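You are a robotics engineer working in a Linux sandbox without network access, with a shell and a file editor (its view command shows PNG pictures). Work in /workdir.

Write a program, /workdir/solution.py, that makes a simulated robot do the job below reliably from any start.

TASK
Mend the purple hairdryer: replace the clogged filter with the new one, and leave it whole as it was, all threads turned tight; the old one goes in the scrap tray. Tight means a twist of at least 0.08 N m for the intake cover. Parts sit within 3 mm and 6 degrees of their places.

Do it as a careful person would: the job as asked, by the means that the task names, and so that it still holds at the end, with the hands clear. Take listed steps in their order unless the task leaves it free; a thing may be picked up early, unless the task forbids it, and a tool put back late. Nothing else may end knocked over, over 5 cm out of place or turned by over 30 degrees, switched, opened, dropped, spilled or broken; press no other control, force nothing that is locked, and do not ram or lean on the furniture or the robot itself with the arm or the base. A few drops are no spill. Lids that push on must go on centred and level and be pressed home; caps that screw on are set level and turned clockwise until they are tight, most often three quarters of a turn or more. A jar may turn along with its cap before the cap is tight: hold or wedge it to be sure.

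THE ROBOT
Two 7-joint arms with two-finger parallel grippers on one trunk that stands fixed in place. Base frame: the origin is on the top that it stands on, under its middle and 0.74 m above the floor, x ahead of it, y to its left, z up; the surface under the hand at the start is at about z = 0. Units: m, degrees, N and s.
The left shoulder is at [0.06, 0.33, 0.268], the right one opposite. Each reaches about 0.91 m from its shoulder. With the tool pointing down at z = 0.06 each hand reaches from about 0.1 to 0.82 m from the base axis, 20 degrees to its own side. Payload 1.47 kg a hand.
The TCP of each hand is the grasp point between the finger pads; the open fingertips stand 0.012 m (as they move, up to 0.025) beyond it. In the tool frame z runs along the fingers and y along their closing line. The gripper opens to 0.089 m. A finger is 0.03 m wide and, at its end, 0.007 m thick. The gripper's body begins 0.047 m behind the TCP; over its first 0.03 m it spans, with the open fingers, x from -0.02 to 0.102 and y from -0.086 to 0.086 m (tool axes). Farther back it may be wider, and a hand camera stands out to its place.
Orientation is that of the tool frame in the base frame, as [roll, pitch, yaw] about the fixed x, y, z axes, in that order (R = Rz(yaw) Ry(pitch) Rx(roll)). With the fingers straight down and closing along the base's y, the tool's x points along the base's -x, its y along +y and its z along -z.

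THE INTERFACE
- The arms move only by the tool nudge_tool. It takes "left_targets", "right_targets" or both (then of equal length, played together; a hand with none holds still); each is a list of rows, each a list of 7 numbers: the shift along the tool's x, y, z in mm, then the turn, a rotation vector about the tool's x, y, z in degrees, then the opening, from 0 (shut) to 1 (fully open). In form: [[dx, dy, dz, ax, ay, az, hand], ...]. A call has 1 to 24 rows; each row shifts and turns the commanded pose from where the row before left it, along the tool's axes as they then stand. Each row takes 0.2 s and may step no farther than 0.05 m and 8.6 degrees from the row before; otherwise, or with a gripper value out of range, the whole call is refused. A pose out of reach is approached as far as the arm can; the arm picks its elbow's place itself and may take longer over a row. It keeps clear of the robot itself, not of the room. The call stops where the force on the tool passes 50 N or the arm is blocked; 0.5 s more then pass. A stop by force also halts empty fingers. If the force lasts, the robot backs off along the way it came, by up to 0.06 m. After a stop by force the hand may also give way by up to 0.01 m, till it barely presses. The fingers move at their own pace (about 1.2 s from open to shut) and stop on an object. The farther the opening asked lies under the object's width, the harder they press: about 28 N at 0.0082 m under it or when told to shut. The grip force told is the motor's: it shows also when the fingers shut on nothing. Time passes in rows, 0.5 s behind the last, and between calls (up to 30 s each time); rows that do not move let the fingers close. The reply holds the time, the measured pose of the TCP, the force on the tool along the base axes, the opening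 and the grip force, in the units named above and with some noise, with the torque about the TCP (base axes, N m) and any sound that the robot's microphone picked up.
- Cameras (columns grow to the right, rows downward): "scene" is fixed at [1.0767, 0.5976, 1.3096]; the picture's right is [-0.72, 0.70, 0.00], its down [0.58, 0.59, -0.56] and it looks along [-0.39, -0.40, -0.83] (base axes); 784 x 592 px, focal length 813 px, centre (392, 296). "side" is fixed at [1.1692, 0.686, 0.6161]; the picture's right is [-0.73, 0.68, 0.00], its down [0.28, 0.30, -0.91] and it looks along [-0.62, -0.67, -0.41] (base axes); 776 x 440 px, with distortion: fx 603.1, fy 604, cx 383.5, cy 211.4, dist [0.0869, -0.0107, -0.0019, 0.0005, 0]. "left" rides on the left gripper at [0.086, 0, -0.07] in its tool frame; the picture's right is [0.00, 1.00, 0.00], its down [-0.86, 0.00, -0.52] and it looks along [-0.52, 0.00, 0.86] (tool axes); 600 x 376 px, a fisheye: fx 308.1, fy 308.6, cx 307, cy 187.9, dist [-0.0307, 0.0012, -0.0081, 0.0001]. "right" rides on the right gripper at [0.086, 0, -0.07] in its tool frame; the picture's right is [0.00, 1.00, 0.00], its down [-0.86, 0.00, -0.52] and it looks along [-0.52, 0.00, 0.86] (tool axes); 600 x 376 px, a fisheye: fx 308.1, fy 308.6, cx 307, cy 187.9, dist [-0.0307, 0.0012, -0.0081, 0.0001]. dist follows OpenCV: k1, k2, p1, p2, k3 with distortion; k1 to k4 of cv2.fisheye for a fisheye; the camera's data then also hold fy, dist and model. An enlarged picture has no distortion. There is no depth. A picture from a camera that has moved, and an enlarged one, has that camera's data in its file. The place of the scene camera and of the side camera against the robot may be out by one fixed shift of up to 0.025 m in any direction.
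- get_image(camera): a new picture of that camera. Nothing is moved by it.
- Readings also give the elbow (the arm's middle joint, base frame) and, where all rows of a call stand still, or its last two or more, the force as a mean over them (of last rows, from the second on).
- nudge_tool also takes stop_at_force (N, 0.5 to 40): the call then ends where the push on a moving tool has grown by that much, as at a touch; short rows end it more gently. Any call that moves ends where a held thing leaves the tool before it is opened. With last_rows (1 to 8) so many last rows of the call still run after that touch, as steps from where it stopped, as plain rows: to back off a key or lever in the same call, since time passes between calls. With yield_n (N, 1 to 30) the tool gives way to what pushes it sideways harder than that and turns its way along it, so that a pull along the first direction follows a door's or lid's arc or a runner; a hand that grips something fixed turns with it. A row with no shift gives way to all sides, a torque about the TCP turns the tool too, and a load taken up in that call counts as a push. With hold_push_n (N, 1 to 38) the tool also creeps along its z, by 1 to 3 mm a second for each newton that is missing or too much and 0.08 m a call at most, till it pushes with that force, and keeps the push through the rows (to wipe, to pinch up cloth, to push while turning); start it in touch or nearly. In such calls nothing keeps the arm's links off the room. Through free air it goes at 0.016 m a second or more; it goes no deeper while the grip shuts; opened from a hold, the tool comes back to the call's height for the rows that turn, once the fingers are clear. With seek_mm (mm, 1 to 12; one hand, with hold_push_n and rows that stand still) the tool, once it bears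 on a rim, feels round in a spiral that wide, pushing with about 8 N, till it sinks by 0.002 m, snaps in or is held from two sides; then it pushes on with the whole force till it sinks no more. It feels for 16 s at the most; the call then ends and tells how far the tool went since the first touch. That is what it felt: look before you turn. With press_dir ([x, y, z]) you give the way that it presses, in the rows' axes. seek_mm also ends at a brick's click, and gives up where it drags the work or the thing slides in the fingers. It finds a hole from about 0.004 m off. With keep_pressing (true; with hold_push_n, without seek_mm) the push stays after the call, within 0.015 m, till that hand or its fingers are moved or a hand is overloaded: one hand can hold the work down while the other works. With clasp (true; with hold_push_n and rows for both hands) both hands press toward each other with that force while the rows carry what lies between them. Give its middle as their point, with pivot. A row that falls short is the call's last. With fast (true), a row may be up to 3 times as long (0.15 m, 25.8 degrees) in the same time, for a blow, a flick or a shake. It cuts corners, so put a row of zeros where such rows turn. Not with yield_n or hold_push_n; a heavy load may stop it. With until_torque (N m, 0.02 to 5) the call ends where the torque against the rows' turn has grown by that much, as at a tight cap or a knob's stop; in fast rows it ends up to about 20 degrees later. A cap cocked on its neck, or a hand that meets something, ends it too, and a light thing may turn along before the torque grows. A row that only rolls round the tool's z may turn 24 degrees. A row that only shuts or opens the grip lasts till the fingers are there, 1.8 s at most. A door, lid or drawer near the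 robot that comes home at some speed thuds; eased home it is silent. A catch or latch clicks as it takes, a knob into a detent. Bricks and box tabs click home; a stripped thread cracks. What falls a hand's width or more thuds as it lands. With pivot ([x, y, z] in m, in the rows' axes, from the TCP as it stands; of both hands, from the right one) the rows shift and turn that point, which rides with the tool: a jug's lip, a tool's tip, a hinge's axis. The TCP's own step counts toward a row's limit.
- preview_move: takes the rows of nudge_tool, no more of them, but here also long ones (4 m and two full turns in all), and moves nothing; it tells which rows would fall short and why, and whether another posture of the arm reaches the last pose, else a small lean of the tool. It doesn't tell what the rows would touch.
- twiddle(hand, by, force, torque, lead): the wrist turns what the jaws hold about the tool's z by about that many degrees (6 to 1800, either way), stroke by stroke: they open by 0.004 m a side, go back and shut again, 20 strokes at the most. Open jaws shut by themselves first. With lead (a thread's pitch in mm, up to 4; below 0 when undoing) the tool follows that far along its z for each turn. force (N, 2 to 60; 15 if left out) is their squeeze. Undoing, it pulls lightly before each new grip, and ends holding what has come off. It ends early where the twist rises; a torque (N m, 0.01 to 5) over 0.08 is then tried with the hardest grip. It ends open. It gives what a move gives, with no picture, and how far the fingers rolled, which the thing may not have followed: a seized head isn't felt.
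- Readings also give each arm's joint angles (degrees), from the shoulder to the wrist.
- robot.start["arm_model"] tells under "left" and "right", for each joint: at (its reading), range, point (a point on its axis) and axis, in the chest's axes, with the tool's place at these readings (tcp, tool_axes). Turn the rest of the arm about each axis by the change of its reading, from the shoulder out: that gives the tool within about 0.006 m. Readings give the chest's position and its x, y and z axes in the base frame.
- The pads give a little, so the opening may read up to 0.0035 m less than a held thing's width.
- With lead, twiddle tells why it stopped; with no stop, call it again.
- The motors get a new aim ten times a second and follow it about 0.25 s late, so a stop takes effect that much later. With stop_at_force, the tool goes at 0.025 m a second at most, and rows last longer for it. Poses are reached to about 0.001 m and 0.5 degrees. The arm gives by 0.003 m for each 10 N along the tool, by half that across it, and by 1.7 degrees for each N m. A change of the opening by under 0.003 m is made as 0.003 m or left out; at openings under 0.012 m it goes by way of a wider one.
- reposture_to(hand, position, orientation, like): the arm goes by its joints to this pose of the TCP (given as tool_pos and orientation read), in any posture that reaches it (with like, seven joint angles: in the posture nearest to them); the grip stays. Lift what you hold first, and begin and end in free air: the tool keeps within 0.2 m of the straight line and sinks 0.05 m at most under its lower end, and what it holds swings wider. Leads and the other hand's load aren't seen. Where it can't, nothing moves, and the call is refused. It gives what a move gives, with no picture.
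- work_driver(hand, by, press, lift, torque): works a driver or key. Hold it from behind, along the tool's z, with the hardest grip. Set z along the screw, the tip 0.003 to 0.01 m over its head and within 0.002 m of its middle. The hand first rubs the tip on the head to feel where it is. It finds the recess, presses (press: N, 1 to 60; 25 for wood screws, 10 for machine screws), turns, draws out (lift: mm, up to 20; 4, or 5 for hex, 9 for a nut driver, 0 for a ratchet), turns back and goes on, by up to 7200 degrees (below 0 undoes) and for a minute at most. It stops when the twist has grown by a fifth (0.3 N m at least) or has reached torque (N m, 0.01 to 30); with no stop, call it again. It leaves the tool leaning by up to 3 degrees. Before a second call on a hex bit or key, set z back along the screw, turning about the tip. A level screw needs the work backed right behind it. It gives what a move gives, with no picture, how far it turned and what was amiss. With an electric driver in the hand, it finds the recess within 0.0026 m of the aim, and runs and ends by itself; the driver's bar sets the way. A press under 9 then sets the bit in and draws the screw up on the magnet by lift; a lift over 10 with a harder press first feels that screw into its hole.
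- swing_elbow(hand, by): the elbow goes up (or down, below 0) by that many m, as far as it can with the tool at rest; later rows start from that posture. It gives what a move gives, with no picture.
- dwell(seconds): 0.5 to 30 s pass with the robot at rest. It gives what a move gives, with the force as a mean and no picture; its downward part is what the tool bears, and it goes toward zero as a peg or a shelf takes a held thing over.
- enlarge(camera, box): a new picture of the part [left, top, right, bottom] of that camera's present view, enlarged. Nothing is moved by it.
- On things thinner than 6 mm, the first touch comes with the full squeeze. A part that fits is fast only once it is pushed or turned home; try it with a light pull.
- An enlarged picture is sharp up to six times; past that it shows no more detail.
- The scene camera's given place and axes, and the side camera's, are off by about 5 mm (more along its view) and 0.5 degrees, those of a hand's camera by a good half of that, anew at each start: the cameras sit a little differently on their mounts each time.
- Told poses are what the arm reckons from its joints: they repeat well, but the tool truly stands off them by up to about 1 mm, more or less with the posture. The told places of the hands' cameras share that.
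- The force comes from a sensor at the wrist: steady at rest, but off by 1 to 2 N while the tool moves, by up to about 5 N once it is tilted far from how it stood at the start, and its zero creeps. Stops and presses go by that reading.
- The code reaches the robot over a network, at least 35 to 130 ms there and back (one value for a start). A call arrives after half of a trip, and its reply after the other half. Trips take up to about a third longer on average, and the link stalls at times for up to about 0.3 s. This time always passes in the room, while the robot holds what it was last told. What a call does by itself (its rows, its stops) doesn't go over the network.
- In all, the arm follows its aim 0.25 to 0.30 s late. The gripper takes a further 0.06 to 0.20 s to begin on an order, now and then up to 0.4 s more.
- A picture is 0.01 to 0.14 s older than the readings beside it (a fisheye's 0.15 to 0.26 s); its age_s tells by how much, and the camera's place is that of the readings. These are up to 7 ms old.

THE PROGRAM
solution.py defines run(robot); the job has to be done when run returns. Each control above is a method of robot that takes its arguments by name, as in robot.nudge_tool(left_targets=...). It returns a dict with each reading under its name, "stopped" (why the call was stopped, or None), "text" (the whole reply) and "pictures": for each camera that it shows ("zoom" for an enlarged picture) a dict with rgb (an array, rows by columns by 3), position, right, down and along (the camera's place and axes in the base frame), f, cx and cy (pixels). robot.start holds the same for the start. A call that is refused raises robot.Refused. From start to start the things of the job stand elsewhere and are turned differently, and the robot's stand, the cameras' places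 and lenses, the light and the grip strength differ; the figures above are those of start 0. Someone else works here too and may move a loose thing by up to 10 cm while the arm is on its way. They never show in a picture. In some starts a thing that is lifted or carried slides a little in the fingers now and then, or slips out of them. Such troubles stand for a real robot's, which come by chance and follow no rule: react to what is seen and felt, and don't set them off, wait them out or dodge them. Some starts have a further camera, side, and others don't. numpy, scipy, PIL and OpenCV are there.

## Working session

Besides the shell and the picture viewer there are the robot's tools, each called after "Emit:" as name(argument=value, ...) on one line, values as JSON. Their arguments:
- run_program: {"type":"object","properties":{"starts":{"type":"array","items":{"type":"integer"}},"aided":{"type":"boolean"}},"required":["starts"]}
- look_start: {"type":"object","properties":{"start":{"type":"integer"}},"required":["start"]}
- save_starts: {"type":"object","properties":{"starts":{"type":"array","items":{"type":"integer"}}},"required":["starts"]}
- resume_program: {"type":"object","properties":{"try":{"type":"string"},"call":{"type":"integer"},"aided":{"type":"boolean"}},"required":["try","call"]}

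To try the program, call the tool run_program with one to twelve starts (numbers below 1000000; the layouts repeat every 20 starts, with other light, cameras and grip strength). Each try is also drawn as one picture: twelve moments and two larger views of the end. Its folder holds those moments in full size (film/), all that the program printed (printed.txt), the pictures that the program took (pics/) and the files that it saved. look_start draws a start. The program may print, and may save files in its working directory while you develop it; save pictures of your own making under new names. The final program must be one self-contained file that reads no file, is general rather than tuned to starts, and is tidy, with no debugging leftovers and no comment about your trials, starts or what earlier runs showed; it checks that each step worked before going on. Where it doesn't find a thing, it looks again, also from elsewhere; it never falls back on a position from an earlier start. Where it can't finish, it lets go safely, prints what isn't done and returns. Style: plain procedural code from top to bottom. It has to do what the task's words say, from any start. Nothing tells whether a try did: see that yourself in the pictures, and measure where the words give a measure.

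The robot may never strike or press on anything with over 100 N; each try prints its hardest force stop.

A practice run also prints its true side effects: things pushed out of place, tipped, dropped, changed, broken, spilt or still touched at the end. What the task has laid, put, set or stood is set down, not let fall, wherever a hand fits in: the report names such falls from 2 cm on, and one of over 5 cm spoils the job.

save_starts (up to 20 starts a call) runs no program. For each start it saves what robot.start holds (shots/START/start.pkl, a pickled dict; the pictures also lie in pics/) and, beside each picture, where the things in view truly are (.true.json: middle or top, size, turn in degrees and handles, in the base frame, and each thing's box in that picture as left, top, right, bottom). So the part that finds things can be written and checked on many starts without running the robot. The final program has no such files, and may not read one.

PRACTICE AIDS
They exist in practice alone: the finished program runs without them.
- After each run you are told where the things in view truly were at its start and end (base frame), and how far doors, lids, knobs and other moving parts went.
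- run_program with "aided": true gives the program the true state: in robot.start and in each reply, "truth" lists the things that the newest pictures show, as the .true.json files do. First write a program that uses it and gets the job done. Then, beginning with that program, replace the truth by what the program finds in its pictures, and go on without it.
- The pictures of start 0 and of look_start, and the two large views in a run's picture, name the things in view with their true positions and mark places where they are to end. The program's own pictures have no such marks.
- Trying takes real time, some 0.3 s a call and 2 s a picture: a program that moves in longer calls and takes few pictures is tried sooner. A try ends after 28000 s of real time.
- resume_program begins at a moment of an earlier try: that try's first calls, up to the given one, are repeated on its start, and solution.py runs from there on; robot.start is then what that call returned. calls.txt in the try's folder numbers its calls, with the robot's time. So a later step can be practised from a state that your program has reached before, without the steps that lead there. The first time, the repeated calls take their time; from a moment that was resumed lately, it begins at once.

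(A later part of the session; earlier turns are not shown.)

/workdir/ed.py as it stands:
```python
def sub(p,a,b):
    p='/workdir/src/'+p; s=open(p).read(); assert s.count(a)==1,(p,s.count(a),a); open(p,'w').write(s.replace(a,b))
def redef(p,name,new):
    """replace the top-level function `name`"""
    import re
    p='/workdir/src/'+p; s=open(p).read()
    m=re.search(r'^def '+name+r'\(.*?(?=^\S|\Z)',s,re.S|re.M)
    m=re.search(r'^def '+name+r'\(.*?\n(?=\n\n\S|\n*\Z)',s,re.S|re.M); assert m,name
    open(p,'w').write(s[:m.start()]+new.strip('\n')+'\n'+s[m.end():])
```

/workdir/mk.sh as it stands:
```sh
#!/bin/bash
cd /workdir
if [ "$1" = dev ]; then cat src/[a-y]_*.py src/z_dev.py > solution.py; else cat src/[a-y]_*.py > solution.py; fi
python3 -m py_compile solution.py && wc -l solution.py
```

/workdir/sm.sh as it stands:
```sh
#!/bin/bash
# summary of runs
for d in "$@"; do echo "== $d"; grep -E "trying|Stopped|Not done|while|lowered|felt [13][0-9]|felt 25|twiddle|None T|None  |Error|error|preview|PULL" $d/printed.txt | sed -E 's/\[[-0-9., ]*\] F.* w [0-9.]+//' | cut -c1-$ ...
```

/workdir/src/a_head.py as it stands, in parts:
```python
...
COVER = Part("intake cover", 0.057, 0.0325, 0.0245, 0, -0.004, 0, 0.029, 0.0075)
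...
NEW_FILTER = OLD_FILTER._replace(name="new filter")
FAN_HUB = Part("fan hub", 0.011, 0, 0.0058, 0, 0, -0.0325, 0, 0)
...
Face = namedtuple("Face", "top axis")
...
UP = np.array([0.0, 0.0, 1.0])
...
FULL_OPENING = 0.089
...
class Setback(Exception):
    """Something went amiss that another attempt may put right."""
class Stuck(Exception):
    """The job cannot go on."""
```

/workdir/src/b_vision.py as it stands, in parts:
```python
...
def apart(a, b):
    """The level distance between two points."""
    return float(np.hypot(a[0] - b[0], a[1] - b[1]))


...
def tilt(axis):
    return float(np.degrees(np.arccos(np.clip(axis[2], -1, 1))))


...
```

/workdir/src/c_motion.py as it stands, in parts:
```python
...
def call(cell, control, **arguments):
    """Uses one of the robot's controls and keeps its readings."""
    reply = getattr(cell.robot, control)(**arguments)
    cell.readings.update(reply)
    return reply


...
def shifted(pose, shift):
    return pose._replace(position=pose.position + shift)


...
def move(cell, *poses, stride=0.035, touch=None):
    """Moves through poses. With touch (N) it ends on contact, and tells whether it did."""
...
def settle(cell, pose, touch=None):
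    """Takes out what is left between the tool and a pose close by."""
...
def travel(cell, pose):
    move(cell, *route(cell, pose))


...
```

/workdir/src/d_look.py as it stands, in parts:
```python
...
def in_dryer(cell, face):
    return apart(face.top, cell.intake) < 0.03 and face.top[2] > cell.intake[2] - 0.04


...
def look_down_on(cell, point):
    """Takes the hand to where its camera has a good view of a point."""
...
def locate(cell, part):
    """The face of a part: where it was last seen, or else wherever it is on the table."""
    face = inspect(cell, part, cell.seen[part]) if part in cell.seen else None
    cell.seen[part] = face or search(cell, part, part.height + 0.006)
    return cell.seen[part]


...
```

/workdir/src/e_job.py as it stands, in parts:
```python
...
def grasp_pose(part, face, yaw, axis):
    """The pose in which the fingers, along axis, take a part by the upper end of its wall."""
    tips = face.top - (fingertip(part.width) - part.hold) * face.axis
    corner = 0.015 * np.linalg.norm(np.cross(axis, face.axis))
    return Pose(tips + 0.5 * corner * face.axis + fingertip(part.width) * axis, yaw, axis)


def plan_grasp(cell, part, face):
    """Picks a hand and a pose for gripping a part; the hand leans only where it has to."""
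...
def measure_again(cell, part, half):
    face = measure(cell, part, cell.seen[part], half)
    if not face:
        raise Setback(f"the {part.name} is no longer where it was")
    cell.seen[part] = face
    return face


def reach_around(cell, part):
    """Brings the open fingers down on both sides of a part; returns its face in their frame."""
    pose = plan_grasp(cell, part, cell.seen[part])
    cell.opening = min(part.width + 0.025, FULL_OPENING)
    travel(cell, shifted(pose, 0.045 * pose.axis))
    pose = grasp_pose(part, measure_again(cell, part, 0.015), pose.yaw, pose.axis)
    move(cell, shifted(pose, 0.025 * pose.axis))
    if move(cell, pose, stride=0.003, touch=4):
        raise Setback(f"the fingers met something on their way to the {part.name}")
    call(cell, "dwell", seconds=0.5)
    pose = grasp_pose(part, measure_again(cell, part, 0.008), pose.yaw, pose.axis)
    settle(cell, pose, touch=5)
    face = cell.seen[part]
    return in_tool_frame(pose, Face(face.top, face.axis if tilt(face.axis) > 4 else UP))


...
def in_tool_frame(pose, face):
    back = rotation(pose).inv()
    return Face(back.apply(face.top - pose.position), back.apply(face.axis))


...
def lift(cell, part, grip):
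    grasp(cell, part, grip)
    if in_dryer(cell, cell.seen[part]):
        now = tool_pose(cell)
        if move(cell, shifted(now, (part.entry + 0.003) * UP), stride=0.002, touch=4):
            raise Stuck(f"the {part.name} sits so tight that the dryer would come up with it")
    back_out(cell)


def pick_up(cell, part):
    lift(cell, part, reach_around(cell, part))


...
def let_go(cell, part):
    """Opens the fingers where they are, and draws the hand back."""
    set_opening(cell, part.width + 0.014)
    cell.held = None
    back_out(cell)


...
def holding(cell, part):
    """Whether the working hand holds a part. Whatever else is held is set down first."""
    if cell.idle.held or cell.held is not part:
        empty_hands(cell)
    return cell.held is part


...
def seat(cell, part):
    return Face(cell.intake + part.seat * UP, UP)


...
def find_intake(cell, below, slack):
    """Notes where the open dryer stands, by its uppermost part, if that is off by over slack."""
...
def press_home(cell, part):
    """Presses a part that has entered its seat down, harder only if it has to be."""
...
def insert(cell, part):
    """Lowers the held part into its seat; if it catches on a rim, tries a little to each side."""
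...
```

Emit:
run_program(starts=[9,15,16,17,18,19], aided=true)

```text
start 9: the program ran to its end; ended at 465 s after 280 calls; force stops 0; side effects: none; picture: runs/028_start9/film.png
truly, at the start (base frame, m): new filter middle [0.476, -0.223, 0.021], turned 135.0 degrees; intake cover middle [0.366, -0.133, 0.173], turned 135.0 degrees; scrap top [0.064, 0.14, 0.004], turned 119.0 degrees; purple hairdryer middle [0.322, -0.09, 0.093], turned 135.0 degrees; dryer holder middle [0.335, -0.102, 0.07], turned 135.0 degrees; dryer leaflet middle [0.287, -0.58, 0.133], turned 135.0 degrees
truly, at the end (base frame, m): new filter middle [0.366, -0.133, 0.169], turned 153.0 degrees; intake cover middle [0.366, -0.134, 0.173], turned 101.0 degrees; clogged filter middle [0.065, 0.139, 0.017], turned -163.0 degrees; scrap top [0.064, 0.14, 0.004], turned 119.0 degrees; dryer leaflet middle [0.287, -0.58, 0.133], turned 135.0 degrees

start 15: the program ran to its end; ended at 467 s after 291 calls; force stops 0; side effects: none; picture: runs/028_start15/film.png
truly, at the start (base frame, m): new filter middle [0.547, -0.223, 0.021], turned 135.0 degrees; intake cover middle [0.436, -0.133, 0.173], turned 135.0 degrees; scrap top [0.135, 0.105, 0.004], turned 165.0 degrees; purple hairdryer middle [0.393, -0.09, 0.093], turned 135.0 degrees; dryer service board middle [0.391, -0.223, 0.004], turned 135.0 degrees; dryer holder middle [0.405, -0.102, 0.07], turned 135.0 degrees
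truly, at the end (base frame, m): new filter middle [0.437, -0.133, 0.169], turned 150.0 degrees; intake cover middle [0.436, -0.133, 0.173], turned 132.0 degrees; clogged filter middle [0.136, 0.103, 0.017], turned -178.0 degrees; scrap top [0.135, 0.105, 0.004], turned 165.0 degrees; dryer leaflet middle [0.36, -0.574, 0.133], turned 135.0 degrees

start 16: the program ran to its end; ended at 448 s after 273 calls; force stops 0; side effects: none; picture: runs/028_start16/film.png
truly, at the start (base frame, m): new filter middle [0.694, 0.079, 0.021], turned 180.0 degrees; intake cover middle [0.553, 0.064, 0.173], turned 180.0 degrees; scrap top [0.164, -0.006, 0.004], turned 157.0 degrees; purple hairdryer middle [0.492, 0.064, 0.093], turned 180.0 degrees; dryer holder middle [0.509, 0.064, 0.07], turned 180.0 degrees; dryer service board middle [0.584, -0.031, 0.004], turned 180.0 degrees
truly, at the end (base frame, m): new filter middle [0.553, 0.064, 0.169], turned 165.0 degrees; lint screen middle [0.552, 0.064, 0.178], turned -172.0 degrees; intake cover middle [0.553, 0.064, 0.173], turned 88.0 degrees; clogged filter middle [0.167, -0.006, 0.017], turned 137.0 degrees; scrap top [0.164, -0.006, 0.004], turned 157.0 degrees

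start 17: the program ran to its end; ended at 411 s after 250 calls; force stops 0; side effects: none; picture: runs/028_start17/film.png
truly, at the start (base frame, m): new filter middle [0.694, 0.079, 0.021], turned 180.0 degrees; intake cover middle [0.553, 0.064, 0.173], turned 180.0 degrees; scrap top [0.16, 0.165, 0.004], turned -157.0 degrees; purple hairdryer middle [0.492, 0.064, 0.093], turned 180.0 degrees; scrap tray middle [0.16, 0.165, 0.012], turned -157.0 degrees
truly, at the end (base frame, m): new filter middle [0.342, -0.031, 0.021], turned 128.0 degrees; lint screen middle [0.6, -0.072, 0.014], turned -158.0 degrees; intake cover middle [0.469, -0.069, 0.024], turned 85.0 degrees; clogged filter middle [0.159, 0.168, 0.017], turned 31.0 degrees; scrap top [0.16, 0.165, 0.004], turned -157.0 degrees
truly, parts that move: pink mailer left front ear turns from 90 (shut) to 0 (open) degrees: -0 at the start, -0 to -0 on the way, -0 at the end; pink mailer front wall turns from 90 (shut) to 0 (open) degrees: 0 at the start, 0 to 0 on the way, 0 at the end; pink mailer right front ear turns from 90 (shut) to 0 (open) degrees: -0 at the start, -0 to -0 on the way, -0 at the end

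start 18: the program ran to its end; ended at 436 s after 253 calls; force stops 0; side effects: none; picture: runs/028_start18/film.png
truly, at the start (base frame, m): new filter middle [0.694, 0.079, 0.021], turned 180.0 degrees; intake cover middle [0.553, 0.064, 0.173], turned 180.0 degrees; scrap top [0.172, 0.156, 0.004], turned 174.0 degrees; purple hairdryer middle [0.492, 0.064, 0.093], turned 180.0 degrees; dryer holder middle [0.509, 0.064, 0.07], turned 180.0 degrees; dryer service board middle [0.584, -0.031, 0.004], turned 180.0 degrees; scrap tray middle [0.172, 0.156, 0.012], turned 174.0 degrees
truly, at the end (base frame, m): new filter middle [0.362, -0.057, 0.021], turned 143.0 degrees; lint screen middle [0.549, 0.256, 0.006], turned 155.0 degrees; intake cover middle [0.509, -0.068, 0.024], turned 7.0 degrees; clogged filter middle [0.171, 0.158, 0.017], turned 6.0 degrees; scrap top [0.172, 0.156, 0.004], turned 174.0 degrees

start 19: the program ran to its end; ended at 478 s after 295 calls; force stops 0; side effects: none; picture: runs/028_start19/film.png
truly, at the start (base frame, m): new filter middle [0.694, 0.079, 0.021], turned 180.0 degrees; intake cover middle [0.553, 0.064, 0.173], turned 180.0 degrees; scrap top [0.141, 0.121, 0.004], turned -159.0 degrees; purple hairdryer middle [0.492, 0.064, 0.093], turned 180.0 degrees; scrap tray middle [0.141, 0.121, 0.012], turned -159.0 degrees; dryer holder middle [0.509, 0.064, 0.07], turned 180.0 degrees
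truly, at the end (base frame, m): new filter middle [0.553, 0.064, 0.169], turned 174.0 degrees; lint screen middle [0.553, 0.064, 0.178], turned 137.0 degrees; intake cover middle [0.553, 0.065, 0.173], turned 115.0 degrees; clogged filter middle [0.143, 0.123, 0.017], turned 141.0 degrees; scrap top [0.141, 0.121, 0.004], turned -159.0 degrees
```

```bash
cd /workdir && W=170 ./sm.sh runs/028_start* | grep -v preview
```

```text
== runs/028_start15
    # 73 twiddle right  ['fingers rolled: -600.0', 'strokes: 4', 'stopped: it has come off its thread and is still held']
    lowered intake cover [ 389.3 -321.4   36.5] 3.2
    lowered lint screen [ 517.3 -341.4   16.3] 2.4
    lowered clogged filter [136. 104.  30.] -0.8
    lowered new filter [ 437.9 -134.2  181.5] None
    felt 15 181.1 -6.9
    lowered lint screen [ 438.7 -133.6  183.6] None
    lowered intake cover [ 438.7 -133.6  188. ] 10.9
    lowered intake cover [ 439.9 -133.6  188. ] 9.9
    lowered intake cover [ 437.5 -133.6  188. ] 4.4
    # 281 twiddle right  ['fingers rolled: 527.0', 'strokes: 6', 'stopped: the twist at the wrist rose to the torque asked for']
== runs/028_start16
    # 74 twiddle left  ['fingers rolled: -640.0', 'strokes: 5', 'stopped: it has come off its thread and is still held']
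    lowered intake cover [441.  -68.4  36.5] 3.6
    lowered lint screen [553.  239.6  16.3] -4.6
    lowered clogged filter [166.  -6.  30.] -0.6
    lowered new filter [553.8  64.4 181.9] None
    felt 15 181.4 -7.0
    lowered lint screen [553.9  64.1 184. ] None
    lowered intake cover [553.9  64.1 188.4] 4.5
    # 263 twiddle left  ['fingers rolled: 587.0', 'strokes: 6', 'stopped: the twist at the wrist rose to the torque asked for']
== runs/028_start17
    # 75 twiddle right  ['fingers rolled: -540.0', 'strokes: 4', 'stopped: it has come off its thread and is still held']
    lowered intake cover [469.2 -68.1  36.5] 4.0
    lowered lint screen [601.2 -72.1  16.3] 19.5
    PULL APART 121
    PULLED 132
    lowered lint screen [601.2 -72.1  16.3] 7.7
    lowered clogged filter [345.2 -36.1  30. ] 3.6
    lowered clogged filter [160. 168.  30.] -0.1
    lowered new filter [553.6  64.3 182.2] 4.8
Stopped, because the new filter sits so tight that the dryer would come up with it.
    lowered new filter [341.6 -31.7  30. ] 3.9
Not done: put in the new filter; put back the lint screen; screw the intake cover on tight
== runs/028_start18
    # 76 twiddle left  ['fingers rolled: -721.0', 'strokes: 7', 'stopped: it has come off its thread and is still held']
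    lowered intake cover [509.3 -67.8  36.5] 3.6
    lowered lint screen [549.3 256.2  16.3] 11.7
    PULL APART 122
    PULLED 132
    lowered lint screen [549.3 256.2  16.3] -4.8
    lowered clogged filter [361.3 -55.8  30. ] 4.4
    lowered clogged filter [172. 158.  30.] 0.1
    lowered new filter [553.7  64.1 181.7] None
Stopped, because the new filter sits so tight that the dryer would come up with it.
    lowered new filter [361.7 -55.9  30. ] 4.0
Not done: put in the new filter; put back the lint screen; screw the intake cover on tight
== runs/028_start19
    # 77 twiddle left  ['fingers rolled: -610.0', 'strokes: 4', 'stopped: it has come off its thread and is still held']
    lowered intake cover [444.8 -67.7  36.5] 3.1
    lowered lint screen [336.8 -11.7  16.3] 3.1
    lowered clogged filter [142. 122.  30.] -0.4
    lowered new filter [553.2  64.8 181.8] None
    felt 15 181.4 -6.9
    lowered lint screen [553.5  63.9 183.9] None
    236 362s intake cover None T [367, -35, 25] tilt 2 0.5s
  trying again: the intake cover is no longer where it was
    241 368s intake cover None T [358, -31, 24] tilt 0 0.6s
    lowered intake cover [553.5  63.9 188.3] 4.0
    # 285 twiddle left  ['fingers rolled: 513.0', 'strokes: 6', 'stopped: the twist at the wrist rose to the torque asked for']
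== runs/028_start9
    # 76 twiddle right  ['fingers rolled: -680.0', 'strokes: 5', 'stopped: it has come off its thread and is still held']
    lowered intake cover [ 366.5 -287.2   36.5] 3.6
    lowered lint screen [158.5 -43.2  16.3] 3.3
    lowered clogged filter [ 66. 138.  30.] 0.1
    lowered new filter [ 367.2 -135.4  182. ] None
    felt 15 181.7 -6.8
    lowered lint screen [ 367.8 -134.6  184.1] 0.4
    lowered intake cover [ 367.8 -134.6  188.5] 4.9
    # 270 twiddle right  ['fingers rolled: 500.0', 'strokes: 5', 'stopped: the twist at the wrist rose to the torque asked for']
```

```bash
cd /workdir && for s in 17 18; do echo == $s; grep -v preview runs/028_start$s/printed.txt | grep -v '^$' | awk '/Done: unscrew/{p=1} p' | cut -c1-190 | sed -n '1,60p'; done
```

```text
== 17
Done: unscrew the intake cover
    102 179s lint screen [554.   64.5 184. ] tilt 0.3 n 89 q 0.98 T [553, 64, 178] tilt 0 err [ 1.   0.5 -0. ] 0.2s
    105 181s lint screen [553.9  65.1 183.5] tilt 0.4 n 90 q 0.99 T [553, 64, 178] tilt 0 err [ 0.9  1.1 -0.5] 0.1s
    109 186s lint screen [554.   65.  183.6] tilt 0.3 n 90 q 0.99 T [553, 64, 178] tilt 0 err [ 1.   1.  -0.4] 0.1s
    116 195s lint screen [602.5 -71.3 256.9] tilt 1.2 n 71 q 0.64 T [602, -72, 252] tilt 1 err [ 0.5  0.7 -1.1] 0.4s
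    119 198s lint screen [600.2 -71.6  42. ] tilt 0.7 n 90 q 0.99 T [599, -72, 36] tilt 1 err [ 1.2  0.4 -1. ] 0.1s
    # 121 nudge_tool right [0.6012, -0.0729, 0.0487] F [-0.1, 0.1, 0.6] T [0.01, 0.01, -0.02] w 0.0455 ['TOUCH']
    lowered lint screen [601.2 -72.1  16.3] 19.5
    PULL APART 121
    PULLED 132
    136 240s lint screen [602.1 -71.2 261.3] tilt 0.1 n 90 q 0.99 T [601, -72, 256] tilt 0 err [ 1.1  0.8 -0.7] 0.1s
    140 248s lint screen [601.5 -71.6  42.5] tilt 0.1 n 90 q 0.99 T [600, -72, 37] tilt 0 err [ 1.5  0.4 -0.5] 0.1s
    # 142 nudge_tool right [0.6009, -0.0722, 0.0318] F [0.5, -0.1, 0.6] T [0.01, 0.1, -0.01] w 0.0452 ['TOUCH']
    lowered lint screen [601.2 -72.1  16.3] 7.7
    149 266s clogged filter [346.3 -37.7 255.5] tilt 0.8 n 281 q 0.82 T [346, -37, 243] tilt 179 err [ 0.3 -0.7 -0.5] 0.2s
    152 269s clogged filter [345.  -34.2  55.4] tilt 1.6 n 272 q 0.80 T [345, -34, 43] tilt 179 err [ 0.  -0.2 -0.6] 0.2s
    # 156 nudge_tool left [0.345, -0.0346, 0.0491] F [0.2, -0.1, 0.5] T [0.01, 0.01, 0.01] w 0.0387 ['TOUCH']
    lowered clogged filter [345.2 -36.1  30. ] 3.6
    161 283s lint screen [600.6 -72.3  21.1] tilt 0.4 n 90 q 0.99 T [600, -72, 14] tilt 0 err [ 0.6 -0.3  1.1] 0.1s
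Done: lift off the lint screen
    164 287s clogged filter [345.5 -36.3  34. ] tilt 0.2 n 263 q 0.79 T [345, -36, 21] tilt 180 err [ 0.5 -0.3 -0. ] 0.2s
    171 301s clogged filter [346.2 -35.7  34.7] tilt 0.0 n 276 q 0.86 T [345, -36, 21] tilt 180 err [1.2 0.3 0.7] 0.2s
    175 306s clogged filter [345.8 -35.9  34.2] tilt 0.3 n 267 q 0.82 T [345, -36, 21] tilt 180 err [0.8 0.1 0.2] 0.2s
    182 315s clogged filter [162.4 166.4 256.8] tilt 0.7 n 277 q 0.81 T [161, 166, 244] tilt 180 err [ 1.4  0.4 -0.2] 0.2s
    185 318s clogged filter [158.8 167.3  60.6] tilt 0.5 n 283 q 0.86 T [157, 166, 48] tilt 180 err [ 1.8  1.3 -0.4] 0.2s
    # 190 nudge_tool right [0.1585, 0.1687, 0.0437] F [0.5, -0.2, 0.6] T [-0.01, 0.08, -0.01] w 0.0393 ['TOUCH']
    lowered clogged filter [160. 168.  30.] -0.1
    195 333s clogged filter [160.1 169.7  31.2] tilt 0.4 n 273 q 0.84 T [159, 168, 17] tilt 180 err [1.1 1.7 1.2] 0.2s
Done: lay the clogged filter in the scrap tray
    202 343s new filter [694.8  79.1  35.8] tilt 0.3 n 179 q 0.40 T [694, 79, 21] tilt 0 err [0.8 0.1 1.8] 0.6s
    205 347s new filter [694.6  78.8  34. ] tilt 0.6 n 227 q 0.50 T [694, 79, 21] tilt 0 err [ 0.6 -0.2  0. ] 0.4s
    209 352s new filter [694.4  78.6  33.6] tilt 0.5 n 239 q 0.57 T [694, 79, 21] tilt 0 err [ 0.4 -0.4 -0.4] 0.5s
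    215 361s fan hub [553.1  64.6 154.8] tilt 0.4 n 90 q 0.99 T [492, 64, 93] tilt 0 0.1s
    216 361s new filter [553.5  63.4 286. ] tilt 0.9 n 239 q 0.46 T [553, 64, 273] tilt 1 err [ 0.5 -0.6 -1. ] 0.6s
    219 363s new filter [554.3  64.  198.1] tilt 0.4 n 260 q 0.49 T [554, 65, 185] tilt 0 err [ 0.3 -1.   0.1] 0.6s
    # 223 nudge_tool left [0.5544, 0.0641, 0.2] F [-0.3, -0.1, 1.0] T [0.08, 0.07, 0.0] w 0.0393 ['TOUCH']
    lowered new filter [553.6  64.3 182.2] 4.8
    228 375s new filter [559.5  60.4 194. ] tilt 13.7 n 132 q 0.34 T [554, 64, 174] tilt 0 err [ 5.5 -3.6  7. ] 0.6s
    231 378s new filter [554.8  63.6 187.6] tilt 0.3 n 169 q 0.46 T [554, 64, 174] tilt 0 err [ 0.8 -0.4  0.6] 0.5s
    235 383s new filter [554.4  63.7 186.9] tilt 0.3 n 182 q 0.54 T [554, 64, 174] tilt 0 err [ 0.4 -0.3 -0.1] 0.4s
    # 238 nudge_tool left [0.5577, 0.0595, 0.2019] F [0.4, -0.1, 0.4] T [-0.04, 0.03, -0.03] w 0.0395 ['TOUCH']
Stopped, because the new filter sits so tight that the dryer would come up with it.
    243 392s new filter [341.1 -31.5 252.5] tilt 10.1 n 270 q 0.56 T [342, -33, 240] tilt 10 err [-0.9  1.5 -4.5] 0.7s
    246 397s new filter [341.4 -31.5  56.2] tilt 0.1 n 277 q 0.73 T [341, -31, 44] tilt 0 err [ 0.4 -0.5 -0.8] 0.6s
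    # 247 nudge_tool left [0.3433, -0.0355, 0.0499] F [0.3, -0.5, 0.7] T [0.08, 0.02, -0.01] w 0.0393 ['TOUCH']
    lowered new filter [341.6 -31.7  30. ] 3.9
Not done: put in the new filter; put back the lint screen; screw the intake cover on tight
== 18
Done: unscrew the intake cover
    99 200s lint screen [552.5  64.6 183.9] tilt 0.4 n 90 q 0.99 T [552, 65, 178] tilt 0 err [ 0.5 -0.4 -0.1] 0.1s
    102 202s lint screen [552.3  64.9 183.4] tilt 0.2 n 90 q 0.99 T [552, 65, 178] tilt 0 err [ 0.3 -0.1 -0.6] 0.1s
    106 206s lint screen [552.   64.9 183.3] tilt 0.3 n 90 q 0.99 T [552, 65, 178] tilt 0 err [ 0.  -0.1 -0.7] 0.1s
    116 217s lint screen [549.1 256.3 257.2] tilt 0.6 n 90 q 0.99 T [549, 256, 252] tilt 1 err [ 0.1  0.3 -0.8] 0.1s
    119 220s lint screen [549.8 257.4  42. ] tilt 0.8 n 90 q 0.99 T [549, 257, 37] tilt 1 err [ 0.8  0.4 -1. ] 0.1s
    # 122 nudge_tool left [0.5496, 0.2562, 0.0411] F [0.1, -0.2, 0.5] T [0.03, 0.03, 0.0] w 0.0451 ['TOUCH']
    lowered lint screen [549.3 256.2  16.3] 11.7
    PULL APART 122
    PULLED 132
    136 260s lint screen [549.2 257.6 255.6] tilt 0.7 n 90 q 0.99 T [549, 257, 250] tilt 1 err [ 0.2  0.6 -1.4] 0.1s
    139 263s lint screen [548.8 255.6  42.7] tilt 0.6 n 90 q 0.99 T [548, 255, 37] tilt 1 err [ 0.8  0.6 -1.3] 0.1s
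    # 142 nudge_tool left [0.5492, 0.2561, 0.0249] F [0.3, -0.1, 0.4] T [0.03, 0.05, 0.0] w 0.0451 ['TOUCH']
    lowered lint screen [549.3 256.2  16.3] -4.8
    149 283s clogged filter [361.6 -54.6 253.9] tilt 0.2 n 284 q 0.86 T [360, -56, 241] tilt 180 err [ 1.6  1.4 -0.1] 0.2s
    152 288s clogged filter [361.9 -56.5  55.8] tilt 0.7 n 281 q 0.84 T [361, -58, 43] tilt 180 err [ 0.9  1.5 -0.2] 0.2s
    # 154 nudge_tool right [0.3615, -0.0569, 0.0501] F [-0.2, 0.2, 0.5] T [-0.08, 0.03, -0.01] w 0.0389 ['TOUCH']
    lowered clogged filter [361.3 -55.8  30. ] 4.4
    160 306s lint screen [550.  256.4  12.8] tilt 0.3 n 89 q 0.97 T [549, 256, 6] tilt 0 err [1.  0.4 0.8] 0.1s
Done: lift off the lint screen
    163 310s clogged filter [362.3 -57.7  35. ] tilt 0.1 n 260 q 0.77 T [361, -58, 21] tilt 180 err [1.3 0.3 1. ] 0.6s
    170 323s clogged filter [362.8 -56.5  34.8] tilt 0.1 n 288 q 0.89 T [361, -58, 21] tilt 180 err [1.8 1.5 0.8] 0.2s
    174 328s clogged filter [362.4 -56.5  33.8] tilt 0.7 n 265 q 0.80 T [361, -58, 21] tilt 180 err [ 1.4  1.5 -0.2] 0.2s
    183 338s clogged filter [171.5 156.2 256.6] tilt 0.4 n 278 q 0.79 T [170, 155, 244] tilt 180 err [ 1.5  1.2 -0.4] 0.2s
    186 341s clogged filter [172.3 157.1  59.8] tilt 0.2 n 280 q 0.78 T [171, 156, 47] tilt 180 err [ 1.3  1.1 -0.2] 0.5s
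    # 191 nudge_tool right [0.1727, 0.1584, 0.043] F [-0.2, 0.4, 0.6] T [-0.08, 0.0, -0.01] w 0.0384 ['TOUCH']
    lowered clogged filter [172. 158.  30.] 0.1
    196 356s clogged filter [172.7 159.1  31.1] tilt 0.2 n 279 q 0.85 T [171, 158, 17] tilt 180 err [1.7 1.1 1.1] 0.2s
Done: lay the clogged filter in the scrap tray
    203 367s new filter [695.5  79.2  36.4] tilt 0.3 n 182 q 0.41 T [694, 79, 21] tilt 0 err [1.5 0.2 2.4] 0.6s
    206 371s new filter [695.   79.3  33.8] tilt 0.6 n 233 q 0.52 T [694, 79, 21] tilt 0 err [ 1.   0.3 -0.2] 0.4s
    210 376s new filter [694.8  79.2  33.5] tilt 0.3 n 234 q 0.56 T [694, 79, 21] tilt 0 err [ 0.8  0.2 -0.5] 0.5s
    217 386s fan hub [553.1  64.4 154. ] tilt 0.5 n 90 q 0.99 T [491, 63, 93] tilt 0 0.1s
    218 386s new filter [553.7  63.7 284.3] tilt 0.5 n 231 q 0.45 T [553, 64, 272] tilt 0 err [ 0.7 -0.3 -0.7] 0.6s
    221 388s new filter [554.   64.3 198.5] tilt 0.7 n 249 q 0.47 T [553, 64, 186] tilt 0 err [ 1.   0.3 -0.5] 0.7s
    lowered new filter [553.7  64.1 181.7] None
    228 398s new filter [558.1  61.7 187.6] tilt 18.6 n 110 q 0.33 T [553, 64, 171] tilt 0 err [ 5.1 -2.3  3.6] 0.6s
    231 402s new filter [554.   63.7 184.3] tilt 0.1 n 169 q 0.44 T [553, 64, 171] tilt 0 err [ 1.  -0.3  0.3] 0.5s
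    235 407s new filter [553.7  63.7 184. ] tilt 0.2 n 191 q 0.61 T [553, 64, 171] tilt 0 err [ 0.7 -0.3 -0. ] 0.5s
    # 238 nudge_tool left [0.5605, 0.0602, 0.1999] F [1.3, -0.6, 0.0] T [0.04, 0.06, -0.01] w 0.0391 ['TOUCH']
Stopped, because the new filter sits so tight that the dryer would come up with it.
    243 416s new filter [360.6 -53.9 253.4] tilt 17.4 n 254 q 0.48 T [362, -57, 241] tilt 18 err [-1.4  3.1 -7.6] 0.6s
    246 419s new filter [360.  -55.2  55.8] tilt 1.3 n 270 q 0.69 T [360, -55, 43] tilt 1 err [ 0.  -0.2 -1.2] 0.6s
    # 250 nudge_tool left [0.3675, -0.063, 0.049] F [0.3, -0.3, 0.5] T [0.08, 0.06, 0.0] w 0.0391 ['TOUCH']
    lowered new filter [361.7 -55.9  30. ] 4.0
Not done: put in the new filter; put back the lint screen; screw the intake cover on tight
```

```bash
cd /workdir && python3 refit.py "new filter" runs/028_start17 runs/028_start18 | cut -c1-150 | head -24
```

```text
028 067 new filter  d=0.32 [694.5  79.8  35.8] tilt 0.1 n 203 q 0.46 sh 0.69 err [0.5 0.8 1.8] truetilt 0 0.7s
028 233 new filter  d=0.31 [694.8  79.1  35.8] tilt 0.3 n 179 q 0.40 sh 0.63 err [0.8 0.1 1.8] truetilt 0 0.7s
028 236 new filter  d=0.15 [694.6  78.8  34. ] tilt 0.6 n 227 q 0.50 sh 0.76 err [ 0.6 -0.2  0. ] truetilt 0 0.5s
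028 240 new filter  d=0.12 [694.4  78.6  33.6] tilt 0.5 n 239 q 0.57 sh 0.81 err [ 0.4 -0.4 -0.4] truetilt 0 0.5s
028 247 new filter  d=0.12 [553.5  63.4 286. ] tilt 0.9 n 239 q 0.46 sh 0.81 err [ 0.5 -0.6 -1. ] truetilt 1 0.7s
028 251 new filter  d=0.12 [554.3  64.  198.1] tilt 0.4 n 260 q 0.49 sh 0.88 err [ 0.3 -1.   0.1] truetilt 0 0.7s
028 260 new filter sunk d=0.20 [559.5  60.4 194. ] tilt 13.7 n 132 q 0.34 sh 0.62 err [ 5.5 -3.6  7. ] truetilt 0 0.6s
028 263 new filter sunk d=0.15 [554.8  63.6 187.6] tilt 0.3 n 169 q 0.46 sh 0.77 err [ 0.8 -0.4  0.6] truetilt 0 0.6s
028 268 new filter sunk d=0.12 [554.4  63.7 186.9] tilt 0.3 n 182 q 0.54 sh 0.83 err [ 0.4 -0.3 -0.1] truetilt 0 0.4s
028 276 new filter  d=0.12 [341.1 -31.5 252.5] tilt 10.1 n 270 q 0.56 sh 0.91 err [-0.9  1.5 -4.5] truetilt 10 0.7s
028 279 new filter  d=0.12 [341.4 -31.5  56.2] tilt 0.1 n 277 q 0.73 sh 0.93 err [ 0.4 -0.5 -0.8] truetilt 0 0.6s
028 067 new filter  d=0.32 [695.   80.3  36. ] tilt 0.3 n 199 q 0.44 sh 0.68 err [1.  1.3 2. ] truetilt 0 0.6s
028 230 new filter  d=0.31 [695.5  79.2  36.4] tilt 0.3 n 182 q 0.41 sh 0.65 err [1.5 0.2 2.4] truetilt 0 0.7s
028 233 new filter  d=0.15 [695.   79.3  33.8] tilt 0.6 n 233 q 0.52 sh 0.79 err [ 1.   0.3 -0.2] truetilt 0 0.5s
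028 237 new filter  d=0.12 [694.8  79.2  33.5] tilt 0.3 n 234 q 0.56 sh 0.79 err [ 0.8  0.2 -0.5] truetilt 0 0.5s
028 246 new filter  d=0.12 [553.7  63.7 284.3] tilt 0.5 n 231 q 0.45 sh 0.79 err [ 0.7 -0.3 -0.7] truetilt 0 0.6s
028 249 new filter  d=0.12 [554.   64.3 198.5] tilt 0.7 n 249 q 0.47 sh 0.85 err [ 1.   0.3 -0.5] truetilt 0 0.6s
028 256 new filter sunk d=0.20 [558.1  61.7 187.6] tilt 18.6 n 110 q 0.33 sh 0.59 err [ 5.1 -2.3  3.6] truetilt 0 0.6s
028 259 new filter sunk d=0.15 [554.   63.7 184.3] tilt 0.1 n 169 q 0.44 sh 0.76 err [ 1.  -0.3  0.3] truetilt 0 0.5s
028 264 new filter sunk d=0.12 [553.7  63.7 184. ] tilt 0.2 n 191 q 0.61 sh 0.87 err [ 0.7 -0.3 -0. ] truetilt 0 0.4s
028 272 new filter  d=0.12 [360.6 -53.9 253.4] tilt 17.4 n 254 q 0.48 sh 0.85 err [-1.4  3.1 -7.6] truetilt 18 0.6s
028 275 new filter  d=0.12 [360.  -55.2  55.8] tilt 1.3 n 270 q 0.69 sh 0.90 err [ 0.  -0.2 -1.2] truetilt 1 0.6s
```

View /workdir/m.png

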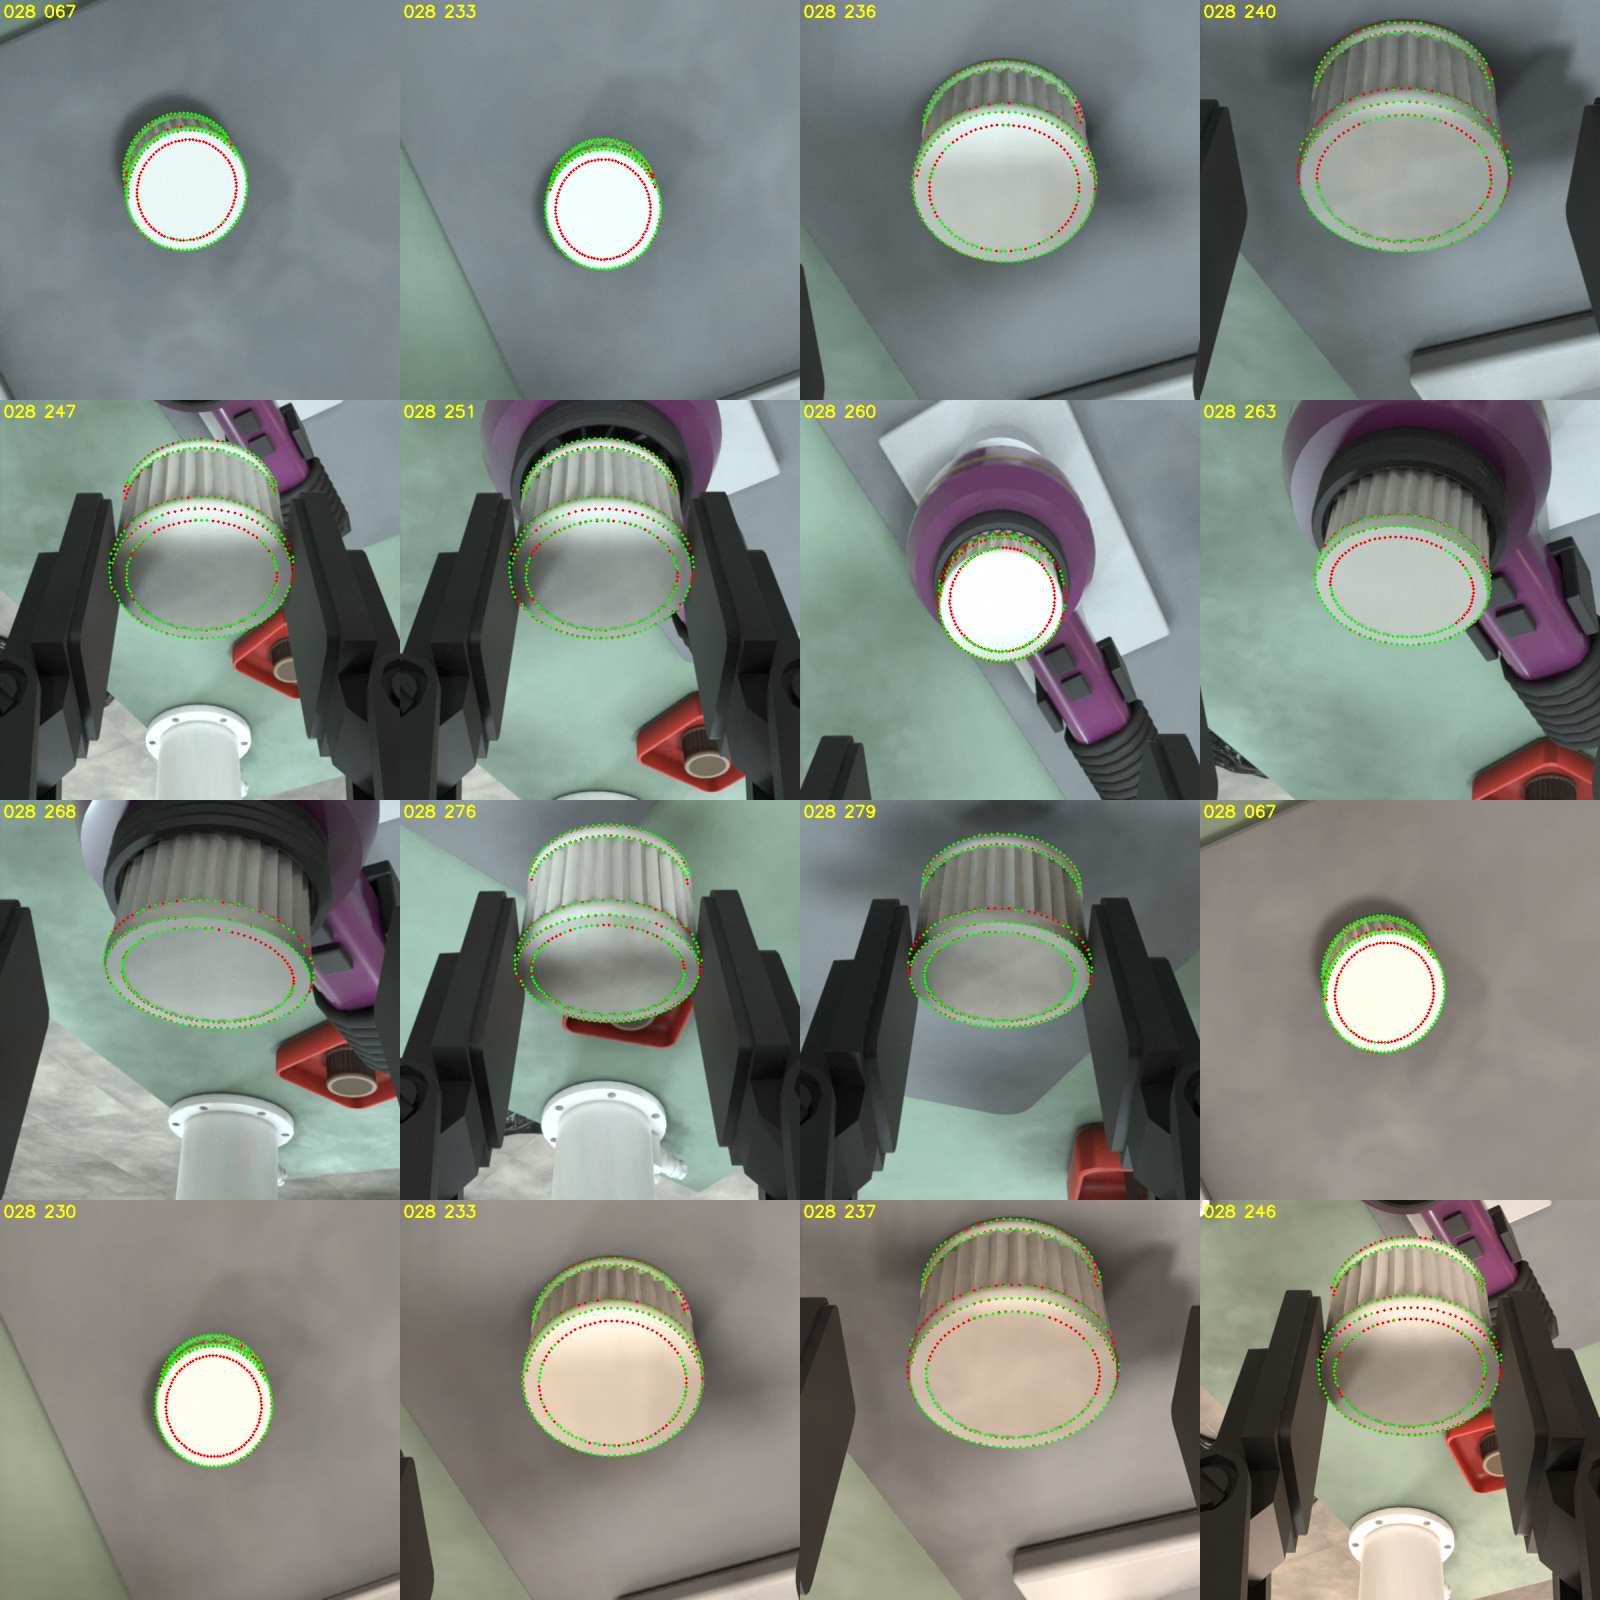

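```bash
cd /workdir && cat > p1.py <<'EOF'
from ed import *
redef('e_job.py','reach_around','''
def hover_over(cell, part):
    """Measures a part from close above, where its tilt shows well; returns a pose to grip it."""
    for _ in range(3):
        planned = cell.seen[part]
        pose = plan_grasp(cell, part, planned)
        cell.opening = min(part.width + 0.025, FULL_OPENING)
        travel(cell, shifted(pose, 0.045 * pose.axis))
        if np.linalg.norm(measure_again(cell, part, 0.015).axis - planned.axis) < 0.07:
            break
    return grasp_pose(part, cell.seen[part], pose.yaw, pose.axis)


def reach_around(cell, part):
    """Brings the open fingers down on both sides of a part; returns its face in their frame."""
    pose = hover_over(cell, part)
    move(cell, shifted(pose, 0.025 * pose.axis))
    if move(cell, pose, stride=0.003, touch=4):
        raise Setback(f"the fingers met something on their way to the {part.name}")
    call(cell, "dwell", seconds=0.5)
    pose = grasp_pose(part, measure_again(cell, part, 0.008), pose.yaw, pose.axis)
    settle(cell, pose, touch=5)
    face = cell.seen[part]
    return in_tool_frame(pose, Face(face.top, face.axis if tilt(face.axis) > 4 else UP))
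''')
sub('e_job.py','''            raise Stuck(f"the {part.name} sits so tight that the dryer would come up with it")
''','''            move(cell, now, stride=0.002, touch=6)
            let_go(cell, part)
            raise Setback(f"the {part.name} sits so tight that the dryer would come up with it")
''')
redef('e_job.py','put_on','''
def sits_in_seat(cell, part):
    """Whether a part on the dryer has entered its seat; the filter and the screen go home."""
    hover_over(cell, part)
    face = cell.seen[part]
    above, slant = face.top[2] - seat(cell, part).top[2], tilt(face.axis)
    if apart(face.top, cell.intake) > 0.006:
        return False
    if part is COVER:
        return slant < 4 and above < part.past
    if slant > 15 or above > part.entry:
        return False
    if part is NEW_FILTER or slant > 4 or above > 0.002:
        press_home(cell, part)
    return True


def put_on(cell, part, below):
    """Gets a part into its seat in the dryer, on top of the part below."""
    if not holding(cell, part):
        if in_dryer(cell, locate(cell, part)) and sits_in_seat(cell, part):
            return True
        pick_up(cell, part)
    look_down_on(cell, cell.intake)
    find_intake(cell, below, 0 if below is FAN_HUB else 0.003)
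    insert(cell, part)
    return False
''')
EOF
python3 p1.py && ./mk.sh dev
```

```text
1442 solution.py
```

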